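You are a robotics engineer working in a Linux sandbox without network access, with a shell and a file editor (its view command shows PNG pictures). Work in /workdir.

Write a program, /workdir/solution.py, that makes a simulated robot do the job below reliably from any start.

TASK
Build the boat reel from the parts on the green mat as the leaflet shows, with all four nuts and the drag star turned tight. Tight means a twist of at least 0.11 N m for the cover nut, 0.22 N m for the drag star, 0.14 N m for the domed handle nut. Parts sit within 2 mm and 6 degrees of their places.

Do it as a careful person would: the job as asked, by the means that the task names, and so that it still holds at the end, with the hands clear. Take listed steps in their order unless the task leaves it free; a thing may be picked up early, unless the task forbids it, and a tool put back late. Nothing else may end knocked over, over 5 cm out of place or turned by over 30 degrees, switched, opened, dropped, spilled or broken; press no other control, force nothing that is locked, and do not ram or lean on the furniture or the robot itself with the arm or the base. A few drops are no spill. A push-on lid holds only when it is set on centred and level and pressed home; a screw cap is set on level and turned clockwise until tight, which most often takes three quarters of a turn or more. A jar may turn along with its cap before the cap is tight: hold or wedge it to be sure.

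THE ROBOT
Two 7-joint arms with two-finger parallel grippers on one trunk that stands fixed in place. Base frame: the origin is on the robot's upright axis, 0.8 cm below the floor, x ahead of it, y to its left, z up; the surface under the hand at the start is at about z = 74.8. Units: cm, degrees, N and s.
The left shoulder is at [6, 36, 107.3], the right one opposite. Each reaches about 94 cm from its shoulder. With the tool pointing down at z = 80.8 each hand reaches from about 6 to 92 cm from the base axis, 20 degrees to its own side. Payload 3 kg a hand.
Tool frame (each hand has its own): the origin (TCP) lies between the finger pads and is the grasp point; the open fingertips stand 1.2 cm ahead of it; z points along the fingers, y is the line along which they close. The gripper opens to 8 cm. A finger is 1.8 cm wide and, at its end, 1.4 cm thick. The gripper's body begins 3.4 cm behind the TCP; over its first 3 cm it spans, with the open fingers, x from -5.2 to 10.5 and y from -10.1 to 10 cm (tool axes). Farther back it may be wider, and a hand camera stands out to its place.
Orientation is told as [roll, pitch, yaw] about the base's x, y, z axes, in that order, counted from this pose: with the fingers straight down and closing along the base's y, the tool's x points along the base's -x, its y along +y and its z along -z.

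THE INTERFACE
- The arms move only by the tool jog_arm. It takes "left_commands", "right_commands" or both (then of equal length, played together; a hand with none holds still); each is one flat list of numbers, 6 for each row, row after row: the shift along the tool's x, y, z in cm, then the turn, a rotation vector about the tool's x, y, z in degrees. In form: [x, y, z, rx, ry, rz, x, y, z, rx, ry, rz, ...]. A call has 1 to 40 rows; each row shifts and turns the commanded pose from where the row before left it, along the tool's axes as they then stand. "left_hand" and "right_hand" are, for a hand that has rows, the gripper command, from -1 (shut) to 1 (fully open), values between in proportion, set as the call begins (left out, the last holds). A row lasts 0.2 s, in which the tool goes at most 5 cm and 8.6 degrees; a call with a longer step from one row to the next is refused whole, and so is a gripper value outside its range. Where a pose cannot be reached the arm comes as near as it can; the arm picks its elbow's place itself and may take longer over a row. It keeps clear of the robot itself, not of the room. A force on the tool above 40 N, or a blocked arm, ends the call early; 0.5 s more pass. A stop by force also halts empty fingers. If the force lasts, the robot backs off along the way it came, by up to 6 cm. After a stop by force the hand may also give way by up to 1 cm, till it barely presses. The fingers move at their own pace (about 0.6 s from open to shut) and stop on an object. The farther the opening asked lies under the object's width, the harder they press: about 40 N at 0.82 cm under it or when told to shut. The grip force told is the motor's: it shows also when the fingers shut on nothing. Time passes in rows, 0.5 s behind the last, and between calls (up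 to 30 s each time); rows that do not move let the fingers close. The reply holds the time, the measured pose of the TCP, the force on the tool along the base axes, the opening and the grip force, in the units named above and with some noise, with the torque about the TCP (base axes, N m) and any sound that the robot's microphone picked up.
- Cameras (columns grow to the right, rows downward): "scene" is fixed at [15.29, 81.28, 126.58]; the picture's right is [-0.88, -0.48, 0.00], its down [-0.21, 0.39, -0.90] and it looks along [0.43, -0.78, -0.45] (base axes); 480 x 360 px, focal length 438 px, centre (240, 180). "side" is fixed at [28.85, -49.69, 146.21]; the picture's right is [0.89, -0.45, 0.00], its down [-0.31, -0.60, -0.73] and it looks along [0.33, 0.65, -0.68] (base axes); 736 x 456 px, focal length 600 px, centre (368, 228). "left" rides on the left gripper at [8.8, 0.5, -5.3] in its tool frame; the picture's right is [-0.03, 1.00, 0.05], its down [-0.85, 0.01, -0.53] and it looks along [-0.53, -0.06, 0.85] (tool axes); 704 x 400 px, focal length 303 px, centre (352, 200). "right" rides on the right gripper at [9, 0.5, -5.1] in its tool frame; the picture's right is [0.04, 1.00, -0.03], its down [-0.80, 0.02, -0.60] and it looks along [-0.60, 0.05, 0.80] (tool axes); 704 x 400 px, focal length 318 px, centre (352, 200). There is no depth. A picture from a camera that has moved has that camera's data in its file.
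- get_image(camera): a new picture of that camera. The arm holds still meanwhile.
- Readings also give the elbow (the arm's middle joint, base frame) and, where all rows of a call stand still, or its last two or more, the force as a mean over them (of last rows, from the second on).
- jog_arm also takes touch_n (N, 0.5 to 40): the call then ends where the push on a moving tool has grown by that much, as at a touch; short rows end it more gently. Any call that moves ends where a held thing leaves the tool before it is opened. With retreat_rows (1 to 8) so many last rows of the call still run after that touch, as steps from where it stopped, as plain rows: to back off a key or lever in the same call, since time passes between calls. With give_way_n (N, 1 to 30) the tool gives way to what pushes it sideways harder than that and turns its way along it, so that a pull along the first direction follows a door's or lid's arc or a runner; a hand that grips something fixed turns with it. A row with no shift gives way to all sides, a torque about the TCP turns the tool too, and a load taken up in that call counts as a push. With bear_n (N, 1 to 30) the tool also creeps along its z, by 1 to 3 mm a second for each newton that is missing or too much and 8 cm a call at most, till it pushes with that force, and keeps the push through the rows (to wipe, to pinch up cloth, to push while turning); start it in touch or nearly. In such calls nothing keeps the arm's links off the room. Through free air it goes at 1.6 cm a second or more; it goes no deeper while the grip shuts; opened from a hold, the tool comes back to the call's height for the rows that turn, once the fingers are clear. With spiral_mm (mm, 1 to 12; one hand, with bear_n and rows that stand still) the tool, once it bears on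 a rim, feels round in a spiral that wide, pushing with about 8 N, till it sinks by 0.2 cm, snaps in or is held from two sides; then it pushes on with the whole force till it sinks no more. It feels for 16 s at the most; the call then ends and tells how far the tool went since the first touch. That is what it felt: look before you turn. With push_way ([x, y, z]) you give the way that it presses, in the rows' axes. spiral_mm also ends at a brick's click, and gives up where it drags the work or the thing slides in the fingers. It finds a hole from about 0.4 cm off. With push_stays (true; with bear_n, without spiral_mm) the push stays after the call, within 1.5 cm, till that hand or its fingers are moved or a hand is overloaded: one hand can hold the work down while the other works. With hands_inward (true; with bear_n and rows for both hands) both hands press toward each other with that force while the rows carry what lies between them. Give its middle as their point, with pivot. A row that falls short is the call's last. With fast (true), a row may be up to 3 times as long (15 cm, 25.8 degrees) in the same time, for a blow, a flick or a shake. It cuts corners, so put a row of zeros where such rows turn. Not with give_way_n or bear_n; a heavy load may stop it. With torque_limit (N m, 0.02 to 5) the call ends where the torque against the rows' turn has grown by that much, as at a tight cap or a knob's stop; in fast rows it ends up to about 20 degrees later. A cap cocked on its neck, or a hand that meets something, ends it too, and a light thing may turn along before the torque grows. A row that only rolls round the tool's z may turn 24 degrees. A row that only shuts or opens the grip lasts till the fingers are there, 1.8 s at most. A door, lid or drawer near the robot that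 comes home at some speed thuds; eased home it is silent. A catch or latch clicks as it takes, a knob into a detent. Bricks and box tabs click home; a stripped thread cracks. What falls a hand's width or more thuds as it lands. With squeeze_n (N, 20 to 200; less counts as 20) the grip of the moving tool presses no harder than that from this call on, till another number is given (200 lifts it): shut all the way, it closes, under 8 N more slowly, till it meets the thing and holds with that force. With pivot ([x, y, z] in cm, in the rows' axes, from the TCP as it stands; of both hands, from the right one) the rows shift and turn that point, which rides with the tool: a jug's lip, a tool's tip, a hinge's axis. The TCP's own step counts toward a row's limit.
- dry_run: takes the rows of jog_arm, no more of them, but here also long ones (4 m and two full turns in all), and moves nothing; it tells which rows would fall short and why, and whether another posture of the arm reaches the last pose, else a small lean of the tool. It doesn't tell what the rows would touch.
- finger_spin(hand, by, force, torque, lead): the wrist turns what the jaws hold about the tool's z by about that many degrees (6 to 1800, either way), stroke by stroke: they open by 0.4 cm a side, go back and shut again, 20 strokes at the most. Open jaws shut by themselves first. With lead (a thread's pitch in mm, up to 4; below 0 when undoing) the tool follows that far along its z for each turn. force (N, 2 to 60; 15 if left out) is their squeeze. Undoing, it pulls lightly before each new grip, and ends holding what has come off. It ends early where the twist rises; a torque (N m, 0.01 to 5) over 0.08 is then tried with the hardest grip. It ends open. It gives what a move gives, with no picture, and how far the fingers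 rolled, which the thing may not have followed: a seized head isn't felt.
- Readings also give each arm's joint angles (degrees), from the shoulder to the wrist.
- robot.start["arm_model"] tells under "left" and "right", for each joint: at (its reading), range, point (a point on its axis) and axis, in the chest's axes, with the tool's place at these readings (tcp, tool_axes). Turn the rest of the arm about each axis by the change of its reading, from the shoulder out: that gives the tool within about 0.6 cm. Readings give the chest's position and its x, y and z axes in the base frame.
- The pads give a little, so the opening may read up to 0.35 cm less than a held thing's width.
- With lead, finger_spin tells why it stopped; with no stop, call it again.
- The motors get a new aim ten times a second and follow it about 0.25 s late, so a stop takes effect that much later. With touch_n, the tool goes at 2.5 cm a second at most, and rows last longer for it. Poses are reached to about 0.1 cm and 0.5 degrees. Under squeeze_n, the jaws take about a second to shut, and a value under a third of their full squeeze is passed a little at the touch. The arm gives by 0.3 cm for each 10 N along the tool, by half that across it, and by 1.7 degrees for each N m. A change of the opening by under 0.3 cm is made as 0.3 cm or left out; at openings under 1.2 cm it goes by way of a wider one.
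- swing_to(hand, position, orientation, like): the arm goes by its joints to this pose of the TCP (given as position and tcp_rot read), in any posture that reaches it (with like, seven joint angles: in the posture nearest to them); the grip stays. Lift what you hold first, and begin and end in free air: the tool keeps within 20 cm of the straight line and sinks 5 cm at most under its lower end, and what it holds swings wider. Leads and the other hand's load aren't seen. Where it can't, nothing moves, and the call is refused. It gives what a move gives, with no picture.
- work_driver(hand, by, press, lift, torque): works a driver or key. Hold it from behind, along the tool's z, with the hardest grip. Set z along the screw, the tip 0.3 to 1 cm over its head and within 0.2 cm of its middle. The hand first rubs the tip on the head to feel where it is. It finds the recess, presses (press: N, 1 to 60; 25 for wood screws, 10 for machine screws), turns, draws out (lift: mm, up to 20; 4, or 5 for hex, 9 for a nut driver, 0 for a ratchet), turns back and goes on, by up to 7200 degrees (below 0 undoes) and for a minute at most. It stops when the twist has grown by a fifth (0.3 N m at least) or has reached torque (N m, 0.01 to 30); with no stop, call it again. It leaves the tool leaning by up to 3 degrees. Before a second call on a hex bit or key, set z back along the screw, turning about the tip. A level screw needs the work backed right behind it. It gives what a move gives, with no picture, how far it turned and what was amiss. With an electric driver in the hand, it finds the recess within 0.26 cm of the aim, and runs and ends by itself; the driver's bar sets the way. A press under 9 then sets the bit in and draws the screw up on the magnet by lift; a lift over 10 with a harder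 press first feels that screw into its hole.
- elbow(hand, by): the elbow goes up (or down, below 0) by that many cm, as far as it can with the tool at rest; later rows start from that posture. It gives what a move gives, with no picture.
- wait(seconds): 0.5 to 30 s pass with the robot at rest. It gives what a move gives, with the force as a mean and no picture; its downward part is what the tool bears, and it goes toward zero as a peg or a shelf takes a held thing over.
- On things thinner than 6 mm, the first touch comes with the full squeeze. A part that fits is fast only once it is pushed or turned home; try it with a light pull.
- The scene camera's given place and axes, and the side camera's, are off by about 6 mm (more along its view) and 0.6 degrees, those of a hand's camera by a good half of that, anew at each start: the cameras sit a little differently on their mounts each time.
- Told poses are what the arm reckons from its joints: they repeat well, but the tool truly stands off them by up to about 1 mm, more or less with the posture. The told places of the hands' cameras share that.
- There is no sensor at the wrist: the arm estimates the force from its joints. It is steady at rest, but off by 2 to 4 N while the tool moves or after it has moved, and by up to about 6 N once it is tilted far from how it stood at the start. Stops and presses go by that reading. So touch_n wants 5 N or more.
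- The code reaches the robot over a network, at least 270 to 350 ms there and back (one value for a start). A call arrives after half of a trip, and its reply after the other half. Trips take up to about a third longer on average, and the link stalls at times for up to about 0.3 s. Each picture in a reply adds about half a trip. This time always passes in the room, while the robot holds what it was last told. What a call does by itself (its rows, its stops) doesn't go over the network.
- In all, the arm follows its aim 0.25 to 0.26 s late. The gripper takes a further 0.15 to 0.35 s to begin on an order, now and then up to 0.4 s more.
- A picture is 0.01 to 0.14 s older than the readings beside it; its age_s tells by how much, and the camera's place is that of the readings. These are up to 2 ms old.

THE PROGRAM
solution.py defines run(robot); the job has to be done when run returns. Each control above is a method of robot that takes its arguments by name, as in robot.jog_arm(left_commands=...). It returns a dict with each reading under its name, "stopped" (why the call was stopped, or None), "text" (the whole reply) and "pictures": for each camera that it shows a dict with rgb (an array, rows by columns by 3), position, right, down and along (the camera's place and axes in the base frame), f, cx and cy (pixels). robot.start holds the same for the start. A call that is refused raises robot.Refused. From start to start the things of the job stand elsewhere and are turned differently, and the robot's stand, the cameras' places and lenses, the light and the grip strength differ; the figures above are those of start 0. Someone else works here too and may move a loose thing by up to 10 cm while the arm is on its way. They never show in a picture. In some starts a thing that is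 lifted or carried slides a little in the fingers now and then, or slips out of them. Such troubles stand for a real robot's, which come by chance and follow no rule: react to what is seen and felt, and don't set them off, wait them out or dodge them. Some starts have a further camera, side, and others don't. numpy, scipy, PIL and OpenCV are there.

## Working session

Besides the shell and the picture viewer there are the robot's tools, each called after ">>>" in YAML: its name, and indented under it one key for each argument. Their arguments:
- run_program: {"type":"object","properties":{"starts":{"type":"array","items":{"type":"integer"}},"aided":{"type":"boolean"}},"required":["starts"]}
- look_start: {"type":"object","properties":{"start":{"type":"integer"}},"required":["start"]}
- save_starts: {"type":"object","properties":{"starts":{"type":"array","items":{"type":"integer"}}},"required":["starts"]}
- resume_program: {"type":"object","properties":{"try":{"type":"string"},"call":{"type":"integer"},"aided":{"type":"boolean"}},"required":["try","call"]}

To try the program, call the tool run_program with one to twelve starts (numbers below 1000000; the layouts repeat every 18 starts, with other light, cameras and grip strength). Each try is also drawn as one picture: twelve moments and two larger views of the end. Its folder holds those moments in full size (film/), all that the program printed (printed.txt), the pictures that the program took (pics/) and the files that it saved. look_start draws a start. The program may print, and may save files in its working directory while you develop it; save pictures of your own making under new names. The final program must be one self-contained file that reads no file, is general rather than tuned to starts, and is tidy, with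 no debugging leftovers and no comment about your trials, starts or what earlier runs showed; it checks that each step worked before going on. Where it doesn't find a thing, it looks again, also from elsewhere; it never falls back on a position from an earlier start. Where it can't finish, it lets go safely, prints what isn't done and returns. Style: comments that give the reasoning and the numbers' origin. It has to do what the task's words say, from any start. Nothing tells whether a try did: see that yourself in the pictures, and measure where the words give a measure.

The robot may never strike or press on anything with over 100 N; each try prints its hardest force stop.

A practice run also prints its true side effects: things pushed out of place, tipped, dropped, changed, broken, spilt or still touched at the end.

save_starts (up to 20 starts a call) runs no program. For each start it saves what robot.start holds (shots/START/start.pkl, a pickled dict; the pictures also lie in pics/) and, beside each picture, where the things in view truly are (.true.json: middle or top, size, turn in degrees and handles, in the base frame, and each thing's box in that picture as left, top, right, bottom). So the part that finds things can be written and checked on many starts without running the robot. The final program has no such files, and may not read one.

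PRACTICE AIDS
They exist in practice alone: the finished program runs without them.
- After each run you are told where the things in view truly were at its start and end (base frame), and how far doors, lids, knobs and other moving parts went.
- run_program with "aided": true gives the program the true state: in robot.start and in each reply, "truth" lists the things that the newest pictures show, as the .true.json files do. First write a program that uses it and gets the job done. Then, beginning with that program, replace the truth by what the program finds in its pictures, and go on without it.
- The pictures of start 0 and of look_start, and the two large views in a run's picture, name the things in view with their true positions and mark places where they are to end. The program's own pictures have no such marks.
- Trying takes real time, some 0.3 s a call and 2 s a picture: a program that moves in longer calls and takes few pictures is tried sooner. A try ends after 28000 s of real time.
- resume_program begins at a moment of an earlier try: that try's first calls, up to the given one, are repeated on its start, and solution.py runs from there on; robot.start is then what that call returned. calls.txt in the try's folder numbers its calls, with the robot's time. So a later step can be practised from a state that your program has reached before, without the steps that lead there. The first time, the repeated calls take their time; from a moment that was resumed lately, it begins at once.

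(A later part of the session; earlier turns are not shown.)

View /workdir/v/a.png

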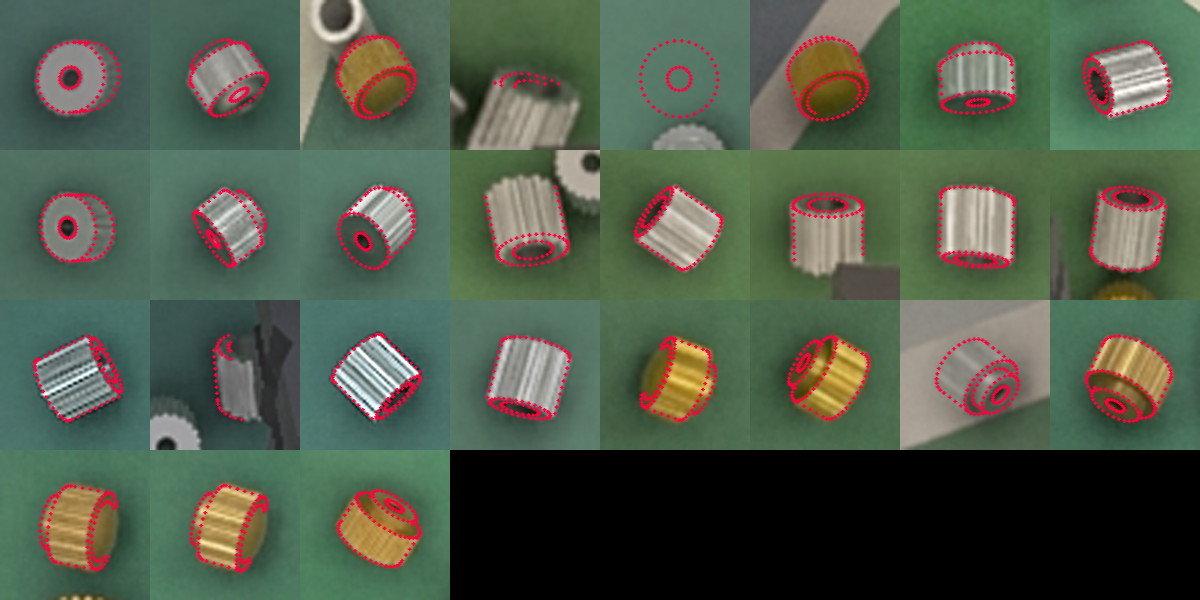

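```bash
cd /workdir && cp -r src src_v4 && cat dev/b.sh && cat dev/full.py && cat dev/hooks.py && wc -l src/*.py && ls runs | tail -20 && df -h /workdir | tail -1
```

```text
#!/bin/bash
cd /workdir; cat src/*.py dev/hooks.py "${@/#/dev/}" > solution.py; python3 -m py_compile solution.py; date
_run=run; _debug=debug
def debug(w,*a):
    if w=='bench': BB[:]=a
    elif w=='tight': pass
    else:
        if w=='FAILED': print('FAILED',TAG[0],*a)
        _debug(w,*a)
def run(robot):
    try: _run(Spy(robot))
    finally: dump()

# ======== development hooks ========
import ctypes,resource
cv2.setNumThreads(1); LIBC=ctypes.CDLL('libc.so.6')
import pickle,time,os,sys,traceback,io,zlib,glob
np.set_printoptions(suppress=True,precision=2,linewidth=200)
LOG=[]; TRUTH={}; NCALL=[0]; VERBOSE=[False]; TAG=['']; CK={}; T0=time.time(); BB=[]
STD=('stops so far','time_s','left_','right_','chest','left joints','right joints','taken')
def extra(r): return [l for l in r['text'].split('\n') if not l.startswith(STD)]
class Spy:
    def __init__(s,robot): s._r=robot; s._a=None; s.start=robot.start; s.Refused=robot.Refused; s.note(robot.start)
    def note(s,r):
        if r.get('truth'):
            TRUTH['now']=r['truth']
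    def __getattr__(s,n):
        def f(**k):
            NCALL[0]+=1
            r=getattr(s._r,n)(**k); s.note(r); s.last=r
            a=k.get('hand') or (getattr(s,'_a',None) if n=='wait' else 'left' if 'left_commands' in k else 'right' if 'right_commands' in k else None)
            s._a=a or s._a
            if a and n not in ('dry_run','elbow'):
                o={x:y for x,y in k.items() if 'commands' not in x and x!='hand'}
                say(f'  [{NCALL[0]}]',n if n!='jog_arm' else '',a[0],{x:(round(y,2) if isinstance(y,float) else y) for x,y in o.items()} or '',r[a+'_position'],r[a+'_tcp_rot'],'F',r[a+'_force'],'T',r[a+'_ft_torque'],'w',r[a+'_gripper_width'],r[a+'_grip_force'],' | '.join(extra(r)).replace("the force on the tool changed by as much as was asked; the commanded pose now lies on the row's line, as far along as the tool got",'TOUCH'))
            return r
        return f
def say(*a):
    with open('dbg.txt','a') as f: print(*a,file=f)
    if VERBOSE[0]: print(*a)
def look(self):
    p=dict(self.picture()); v=View(p,self.camera,self.opening); v.id=len(LOG)
    by=[f.name for f in traceback.extract_stack()[-4:-1]]
    p.update(arm=self.name,p=v.tool.p,R=v.tool.R,w=self.opening,tag='survey' if 'survey' in by else by[-1]+' '+TAG[0],call=NCALL[0],truth=TRUTH.get('now'),by=by)
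    os.makedirs('views',exist_ok=True); cv2.imwrite('views/%d.png'%v.id,p['rgb']); p['rgb']=None; LOG.append(p); LIBC.malloc_trim(0)
    return v
Arm.look=look
TNAME={'bearing':'bearing','spool':'spool','bridge':'gear bridge','ratchet wheel':'ratchet','pinion':'pinion gear','drive gear':'brass drive gear','drag disc':'carbon','pressure plate':'pressure','gear cover':'gear cover','cover nut':'cover nut','spacer sleeve':'sleeve','drag star':'drag star','handle':'twin grip','handle nut':'domed'}
def true(k,p):
    T=[t for t in TRUTH.get('now',[]) if TNAME[k.name] in t['name']]
    return min(T,key=lambda t:norm(t['centre']-p)) if T else None
def vs(k,b,R=np.eye(3)):
    t=true(k,b.pose.p)
    return '' if not t else 'err %s t%d'%((np.r_[b.middle[:2],b.skin[:,2].min()]+(k is STAR)*.24*heading(t['yaw'])-(*t['centre'][:2],t['foot_top_z'][0]))@R,t['tilt'])
def named():
    N={}
    for n,v in list(globals().items()):
        if isinstance(v,(type,Kind,Shape)) and getattr(v,'__module__',None)==Kind.__module__: N[n]=v
        if isinstance(v,Kind): N[n+'.shape']=v.shape; N[n+'.fallen']=v.fallen; N.update({f'{n}.{i}':h for i,h in enumerate(v.holds)})
    return N
def dumps(x):
    ids={id(v):n for n,v in named().items()}
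    class P(pickle.Pickler):
        def persistent_id(s,o): return 'robot' if isinstance(o,Spy) else 'none' if isinstance(o,View) else ids.get(id(o))
    f=io.BytesIO(); P(f).dump(x); return zlib.compress(f.getvalue(),1)
def loads(d,robot):
    N=dict(named(),robot=robot,none=None)
    class U(pickle.Unpickler):
        def persistent_load(s,n): return N[n]
    return U(io.BytesIO(zlib.decompress(d))).load()
def resume(robot,n,call):
    d=open(f'/workdir/runs/{n[0]:03d}_start{n[1]}/ck/{call}','rb').read(); NCALL[0]=call; x=loads(d,robot); BB[:]=x[:1]; return x
def debug(w,*a):
    if w in('found','sighted'):
        k,sc,b=a; say(' ',w,len(LOG)-1,k.name,'%.2f'%sc,b.pose.p,'t%.0f'%b.pose.tilt,vs(k,b)); LOG[-1].setdefault('fit',[]).append((w,k.name,b.pose.p,b.pose.R,b.scale))
    elif w=='gripped':
        k,arm,v,b,g=a; say('  gripped',v.id,k.name,'%.2f'%match(b,[v]),'w %.2f'%(arm.opening-g.width),'load',arm.load.pose.p-g.pose.inverse().p,vs(k,b,v.tool.R)); LOG[-1].setdefault('fit',[]).append((w,k.name,b.pose.p,b.pose.R,b.scale))
    elif w=='held':
        k,arm,v,h,b,o=a; m0,m1=match(h,[v],o),match(b,[v],o)
        say(*(('  SLID',v.id,k.name,'%.2f %.2f'%(m0,m1),(b.pose.p-h.pose.p)@v.tool.R,(rotvec_of(b.pose.R@h.pose.R.T)@v.tool.R).round(1),'old',vs(k,h,v.tool.R),'new',vs(k,b,v.tool.R)) if b is not h else ('  held',v.id,k.name,'%.2f'%m0,vs(k,h,v.tool.R)))); LOG[-1].setdefault('fit',[]).append((w,k.name,b.pose.p,b.pose.R,b.scale))
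    elif w=='frame':
        f,g=a; say('  frame',f.pose.p-g.pose.p,'%.2f'%(f.pose.yaw-g.pose.yaw))
    elif w=='felt':
        p,arm,f,o,r=a; say('  felt',p.kind.name,o,f.local((arm.pose*arm.load.pose).p)-(*p.seat[:2],0),'to %.2f'%r,'w %.2f'%arm.opening)
    elif w=='placed':
        p,V,f=a; k=p.kind; b=f[2]; say('  placed',V[0].id,k.name,'%.2f rise %.2f lean %.1f'%(*f[:2],b.pose.tilt),vs(k,b))
        for v in V: LOG[v.id].setdefault('fit',[]).append((w,k.name,b.pose.p,b.pose.R,b.scale))
    elif w=='checkpoint':
        B,name,*more=a; BB[:]=[B]; os.makedirs('ck',exist_ok=True); open('ck/%d'%NCALL[0],'wb').write(dumps((B,*more))); dump(); say('CHECKPOINT',name,NCALL[0],'%ds cpu %ds %dMB'%(time.time()-T0,time.process_time(),resource.getrusage(0).ru_maxrss/1024))
    elif w=='move':
        p,m=a; TAG[0]=p.kind.name; say('MOVE',p.kind.name,m and (m.arm.name,'cost %.1f tilt %d rake %.1f yaw %d stroke %d'%(m.cost,m.grip.tilt,m.grip.rake,m.yaw,m.stroke)))
    else: say(w,*a)
def dump():
    pickle.dump(LOG,open('log.pkl','wb'))
    for B in BB: pickle.dump(dict(arms={a.name:dict(error=np.r_[a.camera.correction.p,rotvec_of(a.camera.correction.R)],frame=a.frame and (a.frame.pose.p,a.frame.pose.R,a.frame.scale),more=dict(white=a.camera.white)) for a in B.arms},truth=B.robot.start.get('truth')),open('state.pkl','wb'))
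_d0=debug
def debug(w,*a):
    if w=='candidates':
        F=sorted([f for f in a[1] if f[1]],key=lambda f:-f[0])[:5]; say('  cand',a[0].name,*['%.2f %s t%d lo%.1f;'%(s,b.middle[:2].round(1),b.pose.tilt,b.skin[:,2].min()-BB[0].level) for s,b in F])
    elif w=='lies':
        say('  lies',a[0].name,[v.id for v in a[1]],*['%d %.2f t%d lo%.1f;'%(e,s,b.pose.tilt,b.skin[:,2].min()-BB[0].level) for e,s,b in a[2]],a[2] and vs(a[0],max(a[2],key=lambda f:f[0])[2]))
    else: _d0(w,*a)
   104 src/00_head.py
   192 src/10_solids.py
   180 src/20_models.py
   176 src/30_vision.py
   126 src/35_search.py
   267 src/37_finding.py
   150 src/40_arm.py
   180 src/50_bench.py
   190 src/60_parts.py
   214 src/70_plan.py
   247 src/80_skills.py
   107 src/85_screwing.py
   140 src/90_run.py
  2273 total
028_start23
028_start25
028_start3
028_start4
028_start47
028_start55
028_start71
029_start4
030_start10
030_start14
030_start16
030_start18
030_start2
030_start23
030_start25
030_start3
030_start4
030_start47
030_start55
030_start71
/dev/vda        252G  9.8G   72G  12% /
```

```bash
cd /workdir && cat src/70_plan.py src/90_run.py
```

```text
# ---------------------------------------------------------------- choosing the grip

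ENTER, LEAVE = 1.3, 0.8  # how much wider than the part the fingers are as they come and as they go
ANY_YAW = np.arange(2.5, 360, 5)


class Grip:
    """A hold at a yaw and a tilt of the hand. With `rake` the wide open hand comes down that far
    off along its closing line, so that one finger draws the part in, with the front of its pad."""

    def __init__(self, hold, scale, yaw, tilt, rake=0.0):
        self.hold, self.tilt, self.rake = hold, tilt, rake
        self.width = hold.width * scale
        self.opening = self.width + ENTER + 2 * abs(rake)
        self.under = TIP * math.cos(math.radians(tilt)) + 0.9 * abs(math.sin(math.radians(tilt)))  # fingertips' lowest edge
        short = TIP * math.sin(math.radians(tilt)) * heading(yaw) * bool(rake)
        self.pose = Pose(np.array([*hold.at, hold.tips]) * scale + self.under * UP + short, tool_axes(yaw, tilt))
        self.rest = Pose()  # how the part stands over the mat when it is let go there

    def tool_at(self, body, level):
        """Where the open hand stands to take the body."""
        tool = body.pose * self.pose * Pose((0, self.rake, 0))
        return tool.moved(max(0, level + self.under - tool.p[2]) * UP)

    def overturned(self, height):
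        """Makes this the grip for the same part lying on its head."""
        self.rest = Pose(height * UP, turn([180, 0, 0]))
        self.pose = self.rest * self.pose
        return self


class RightingGrip(Grip):
    """A grip at a point of a part that has fallen over. The hand goes from one tilt to another, which turns
    the part far enough to settle on its foot, or from its head onto its side."""

    def __init__(self, body, width, point, level, yaw, tilt, end_tilt):
        super().__init__(Hold(width, 0), body.scale, 0, tilt)
        self.pose = body.pose.inverse() * Pose([*point[:2], max(point[2] + 0.4, level + 0.1 + self.under)], tool_axes(yaw, tilt))
        rest = Pose(R=tool_axes(0, end_tilt) @ self.pose.R.T)
        tool = rest * self.pose
        points = np.vstack([body.at(rest).skin, tool(finger_points(self.width)), tool(HOUSING) - 0.7 * UP])
        self.rest = rest.moved(-points[:, 2].min() * UP)


class Move:
    """How a part is carried: by which arm, from which of its like poses, in which grip, and at which
    yaw against the frame it is set down, on its seat or on a spot of the mat. stroke: how far the hand can
    turn clockwise from there."""

    def __init__(self, part, arm, body, grip, yaw=0, spot=None, stroke=0, cost=0):
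        self.part, self.arm, self.body, self.grip = part, arm, body, grip
        self.yaw, self.spot, self.stroke, self.cost = yaw, spot, stroke, cost
        self.gripped = False

    def tool_for(self, frame, z):
        """Where the hand has to stand for the held part's foot to be at that height over its place."""
        return self.part.pose_on(frame, self.yaw, z) * self.arm.load.pose.inverse()

    def height(self, frame):
        """The height of the held part's foot, in the frame's axes."""
        return frame.local((self.arm.pose * self.arm.load.pose).p)[2]


def way_up(tool):
    """The direction nearest to straight up in which the pads slide along a part, not into it."""
    return unit(UP - tool.R[:, 1] * tool.R[2, 1])


def pose_costs(bench, tool, openings, but):
    """For each arm, how unwelcome this pose of the hand is; infinite if it won't do."""
    strain = np.array([max(arm.strain(tool), arm.strain(tool.moved(8 * UP))) for arm in bench.arms])
    housing, fingers = tool(HOUSING), tool(np.vstack([finger_points(opening) for opening in spaced(*openings, 2.5)]))
    gap = min(bench.gap(np.vstack([housing, fingers]), but), housing[:, 2].min() - bench.level - 0.5)
    if gap < 0.12 or fingers[:, 2].min() < bench.level - 0.25:
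        return strain + np.inf
    for i in np.flatnonzero((strain < np.inf) & (tool.tilt < 175 or tool.p[2] < bench.level + 7)):
        room = bench.wrist_gap(bench.arms[i], tool)
        strain[i] += 2 * max(0, FAR - room) ** 2 if room > 0.6 else np.inf
    # What is not bare mat may be a board or a neighbour's thing: better not to come down on it.
    low, tips = housing[housing[:, 2] < bench.level + 12], fingers[fingers[:, 2] < bench.level + 1.5]
    overhang = max(0, bench.ground.beyond(low).max() - 1) if len(low) else 0
    covered = (bench.ground.free(tips) < 0.3).mean() if len(tips) else 0
    hidden = max(0, 0.8 - bench.gap(tool(SIGHT), but))
    return strain + 2 * max(0, 1.5 - gap) ** 3 + 0.3 * overhang + 4 * math.sqrt(covered) + 6 * hidden


def stroke_options(bench, part, grip):
    """For each arm the (cost, yaw, stroke) of the longest free clockwise turn of a screwed part."""
    tools = [[part.pose_on(bench.frame, yaw, z) * grip.pose for z in (part.seat[2], part.thread.start)] for yaw in ANY_YAW]
    costs = np.array([np.max([pose_costs(bench, tool, (grip.width, grip.width + LEAVE), [part]) for tool in pair], axis=0)
                      for pair in tools])
    options = []
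    for arm, own in zip(bench.arms, costs.T):
        clockwise = sorted(range(len(tools)), key=lambda i: -arm.side * arm.posture(tools[i][0])[2])
        runs = [list(run) for free, run in itertools.groupby(clockwise, lambda i: own[i] < np.inf) if free]
        run = max(runs, key=len, default=[0])
        run = run[max(0, len(run) - 53) // 2:][:53]  # 260 degrees are enough
        stroke = 5 * (len(run) - 1)
        cost = 600 / stroke + abs(grip.tilt) / 3 if stroke >= 40 + (part.kind.period or 0) else np.inf
        options.append((cost, ANY_YAW[run[0]], stroke))
    return options


def endings(bench, part, grip, spot):
    """For each arm the best (cost, yaw, stroke) for setting the part down in this grip."""
    if spot is None and part.thread:
        return stroke_options(bench, part, grip)
    if spot is None:
        yaws = SEAT_YAWS.get(part.kind, ANY_YAW)
        poses = [part.pose_on(bench.frame, yaw, part.release(grip.hold.tips)) for yaw in yaws]
    else:  # the handle is laid pointing at the reel, so that the hand can later stand across it
        yaws = azimuth(bench.frame.local(spot)) + (np.array([0, 180]) if part.kind is HANDLE else ANY_YAW[::4])
        poses = [Pose(spot, bench.frame.pose.R @ about_z(yaw)) * grip.rest for yaw in yaws]
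    costs = np.array([pose_costs(bench, pose * grip.pose, (grip.width, grip.width + LEAVE), [part]) for pose in poses])
    return [(own.min(), yaws[own.argmin()], 0) for own in costs.T]


def righting_grips(bench, part):
    """(cost, grip) for the ways to raise a part that has fallen over, or else to move it to where that can be done."""
    kind, body, hold, found = part.kind, part.body, part.kind.holds[-1], []
    way, on_head = azimuth(body.pose.R[:, 2]), body.pose.tilt > 120
    ways = range(0, 360, 20) if body.pose.tilt > 170 else [way, way + 180] if kind.falls == [90] else [way]
    height = 0 if kind is SPOOL and on_head else (hold.tips + kind.height) / 2 - 0.1  # then only its shaft's short end is free
    # Held 1.1 cm or more above its foot, a raised part meets the mat before the fingertips do; from a drop it would topple.
    point = body.point([*hold.at, height if on_head else max(height, 1.1)])
    for tilt, end in itertools.permutations((-23, -14, -4, 8, 20, 30, 39, 47), 2):  # at the ends, the hand is about to meet the table
        short = abs(body.pose.tilt - 90 * on_head - abs(end - tilt))
        if short < (22 if on_head else 32):  # a part that leans by less than 40 degrees falls back on its foot
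            found += [(short / 2 - 8, RightingGrip(body, hold.width, point, bench.level, way + 180 * (end > tilt), tilt, end))
                      for way in ways]
    point = body.point([*hold.at, height])
    across = [(hold.width, point, yaw) for yaw in (ways if len(ways) > 1 else (way, way + 180))]
    endways = [(kind.height, body.middle, way + side) for side in (-90, 90) if kind.radius < 1.2 and 80 < body.pose.tilt < 100]
    for (width, middle, yaw), tilt, off in itertools.product(across + endways, (0, 12, -12, 24, 38), (0, 0.45, -0.45)):
        grip = RightingGrip(body, width, middle + off * heading(yaw), bench.level, yaw, tilt, tilt)
        found.append((18 + abs(tilt) / 12 + 4 * abs(off), grip))
    return sorted(found, key=lambda f: f[0])


def grips(bench, part, aside):
    """(cost, grip, yaws of the part's like poses) for the ways to take it, the plainest first."""
    kind, scale, fallen, found = part.kind, part.body.scale, part.body.shape is part.kind.fallen, []
    if fallen and not kind.flat:
        return [(cost, grip, [0]) for cost, grip in righting_grips(bench, part)]
    for hold in kind.holds[-1:] if fallen else kind.holds if aside else kind.holds[:1]:
        if hold.closing or kind.period in (180, 360):
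            likes, closing = range(0, 360, kind.period), hold.closing or range(0, 360, 10)
        else:  # a round part has a like pose for each way that the hand may come
            likes, closing = range(0, 360, kind.period or 10), [0]
        rake = (7.9 - ENTER - hold.width * scale) / 2
        rakes = (0, rake, -rake) if aside and kind.radius < 2 and not hold.sink else [0]
        for tilt, yaw, rake in itertools.product((0, 6, -6, 12, -12, 18, -18, 24, 30, 38, 46), closing, rakes):
            # A tilt leaves less of the pads on the part; one below 0 also lowers the camera toward its level.
            cost = max(tilt / 12, -tilt / 6) ** 1.5 + 5 * bool(rake) + 2 * (hold is not kind.holds[0])
            grip = Grip(hold, scale, yaw, tilt, rake)
            if aside or tilt == 0 or kind is not BEARING:  # the bearing needs a straight push
                found.append((cost, grip.overturned(kind.height * scale) if fallen else grip, likes))
    return sorted(found, key=lambda f: f[0])


def plan(bench, part, spot=None):
    """The best Move that takes the part to its seat, or to a spot on the mat; None if there is none."""
    best, move = np.inf, None
    for grip_cost, grip, likes in grips(bench, part, spot is not None):
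        ends = None
        for like in likes if grip_cost < best else ():
            body = part.body.at(part.body.pose * Pose(R=about_z(like)))
            tool = grip.tool_at(body, bench.level)
            costs = grip_cost + pose_costs(bench, tool, (grip.width, grip.opening), [part])
            costs += 3 * sum(abs(tool.R[:, 1] @ old.R[:, 1]) ** 4 + max(0, tool.R[:, 0] @ old.R[:, 0]) for old in part.blocked)
            if costs.min() >= best or body.gap(tool(HOUSING)) < 0.3 or bench.gap(tool(HOUSING) + 2.5 * way_up(tool)) < 0.12:
                continue
            ends = ends or endings(bench, part, grip, spot)
            for arm, cost, (end_cost, end_yaw, stroke) in zip(bench.arms, costs, ends):
                cost += end_cost + 0.5 * (arm is not bench.active)
                if cost < best:
                    best, move = cost, Move(part, arm, body, grip, end_yaw, spot, stroke, cost)
    return move


def cost_ahead(bench, part, body):
    """What it will cost to fit the part from that pose, once the parts before it are on the reel."""
    future, index = copy.copy(bench), bench.parts.index(part)
    future.parts = [copy.copy(each) for each in bench.parts]
    for earlier in future.parts[:index]:
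        earlier.body = earlier.seated(bench.frame, SEAT_YAWS.get(earlier.kind, ANY_YAW)[0])
    future.parts[index].body = body
    move = plan(future, future.parts[index])
    return move.cost if move else np.inf


def free_spots(bench, part):
    """Places on the bare mat with room for the part and the fingers, which both hands reach; the best first."""
    spots = []
    for spot in bench.ground.points[::8, ::8].reshape(-1, 3)[bench.ground.room[::8, ::8].ravel() > part.kind.radius + 1]:
        room = min(bench.ground.free(spot), *(norm((body.skin - spot)[:, :2]).min() for body in bench.bodies([part])))
        reach = max(norm((spot - arm.shoulder)[:2]) for arm in bench.arms)
        if room > part.kind.radius + 1:
            near_frame = max(0, 15 - norm(spot - bench.frame.pose.p))
            spots.append((0.3 * max(0, reach - 72) + 0.3 * near_frame - min(room - part.kind.radius, 5), len(spots), spot))
    best = []
    for *_, spot in sorted(spots):
        if len(best) < 4 and all(norm(spot - other) > 3.5 for other in best):
            best.append(spot)
    return best


def in_the_way(bench, part):
    """A loose part that lies on this one or leans over it."""
    lifted = np.vstack([part.body.skin + rise * UP for rise in (0.5, 0.7, 0.9, 1.1, 1.5, 2.0)])
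    return next((other for other in bench.parts if other is not part and other.body and not other.done
                 and other.body.gap(lifted) < -0.06 and other.body.middle[2] > part.body.middle[2] + 0.3), None)


# ---------------------------------------------------------------- the job

AWKWARD = 16  # a plain move costs up to about 12


def set_aside(bench, part, worth=lambda move, spot: True):
    """Moves the part to a free place on the mat; False if that cannot be done or is not worth it."""
    for spot in free_spots(bench, part):
        move = plan(bench, part, spot)
        if move and worth(move, spot):
            take(bench, move)
            if part.kind.flat and move.body.pose.tilt > 90 and move.grip.tilt == 0:
                move = pass_over(bench, move)
            put_down(bench, move)
            return True
    return False


def clear_round(bench, part):
    """Sets aside the loose part that crowds this one most; False if there is none."""
    def room(other):
        return norm((other.body.middle - part.body.middle)[:2]) - part.kind.radius - other.kind.radius - other.kind.height

    near = [other for other in bench.parts if other is not part and other.body and not other.done and room(other) < 2.5]
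    return any(set_aside(bench, other) for other in sorted(near, key=room))


def set_up(bench, part):
    """Finds the part if its place is not known, and stands it on its foot if it has fallen over."""
    for _ in range(7):  # it may have to be freed and moved first, goes from its head by way of its side, and may topple again
        if part.body is None:
            search_for(bench, part)
        if part.kind in bench.fallen and part.kind.falls and norm((bench.frame.local(part.body.pose.p) - part.seat)[:2]) > 0.5:
            see_how_it_lies(bench, part)
        if part.body.shape is part.kind.shape:
            return
        if not (set_aside(bench, part) or clear_round(bench, part)):
            break
    part.forget()
    raise Failed('it cannot be set on its foot')


def make_room(bench, part):
    """Sets the part up, takes off what lies on it, and moves it if it stands where it will be hard to take."""
    set_up(bench, part)
    if part.done:
        return
    upper = in_the_way(bench, part)
    if upper:
        set_aside(bench, upper)
    cost = cost_ahead(bench, part, part.body)

    def easier(move, spot):
        moved = Body(part.kind.shape, Pose(spot, bench.frame.pose.R @ about_z(move.yaw)), part.body.scale)
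        return max(move.cost, cost_ahead(bench, part, moved)) + 4 < cost

    if cost > AWKWARD and not set_aside(bench, part, easier) and cost == np.inf and clear_round(bench, part):
        set_aside(bench, part)


def mount(bench, part):
    debug('checkpoint', bench, bench.parts.index(part))  #DBG
    make_room(bench, part)
    if part.done:  # it had slipped from the fingers right into its place
        return
    move = plan(bench, part)
    if move is None:
        part.forget()
        raise Failed('no hand can get at it')
    take(bench, move)
    (screw_on if part.thread else place)(bench, move)
    part.done = True


def note_loss(bench):
    """Forgets where the part of the move under way is."""
    part = bench.move.part
    if bench.move.gripped:
        bench.fallen.add(part.kind)
    else:
        bench.misses.append(part.body.middle)
    part.last_seen, part.body = (part.body or bench.move.arm).pose.p, None


def tidy_up(bench):
    """After a step that failed: puts down what is held, and lifts the hand clear."""
    move = bench.move
    if move and move.arm.load:
        put_down(bench, move)
    elif move and move.arm is bench.active:
        move.arm.grip(max(move.arm.opening, move.grip.width + LEAVE))
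        move.arm.shift(4 * UP, 1.0)
    bench.move = None


def persist(bench, step, *arguments, tries=6):
    """Tries a step several times."""
    for left in reversed(range(tries)):
        try:
            tidy_up(bench)
            step(bench, *arguments)
            bench.move = None
            return
        except (Failed, bench.robot.Refused) as error:
            debug('FAILED', error)  #DBG
            if isinstance(error, Lost):
                note_loss(bench)
            if isinstance(error, Hopeless) or not left:
                raise Failed(error) from error


def withdraw(bench):
    """Leaves the hands empty and clear of the work."""
    arm = bench.active
    with contextlib.suppress(Failed):
        persist(bench, tidy_up, tries=2)
    if arm.load:  # no better place was found: lower it where it is
        arm.shift((bench.level - arm.pose.p[2]) * UP, 0.4, touch_n=TOUCH)
        let_go(bench.move)
    with contextlib.suppress(Failed):
        persist(bench, Bench.park, arm, tries=2)


def run(robot):
    bench = Bench(robot)
    debug('bench', bench)  #DBG
    try:
        persist(bench, Bench.locate_frame, tries=2)
        persist(bench, take_stock, tries=2)
        for part in bench.parts:  # while the frame is bare, the hand gets nearest to it
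            if part.body:
                with contextlib.suppress(Failed):  # it is tried again when the part's turn comes
                    persist(bench, make_room, part, tries=3)
        for part in bench.parts:
            persist(bench, mount, part)
        print('The reel is built.')
    except Failed as error:
        print(f'Stopped: {error}. Not done:', ', '.join(part.kind.name for part in bench.parts if not part.done))
    if bench.active:
        withdraw(bench)
```

```bash
cd /workdir && dev/b.sh full.py
```

```text
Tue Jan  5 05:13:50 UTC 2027
```

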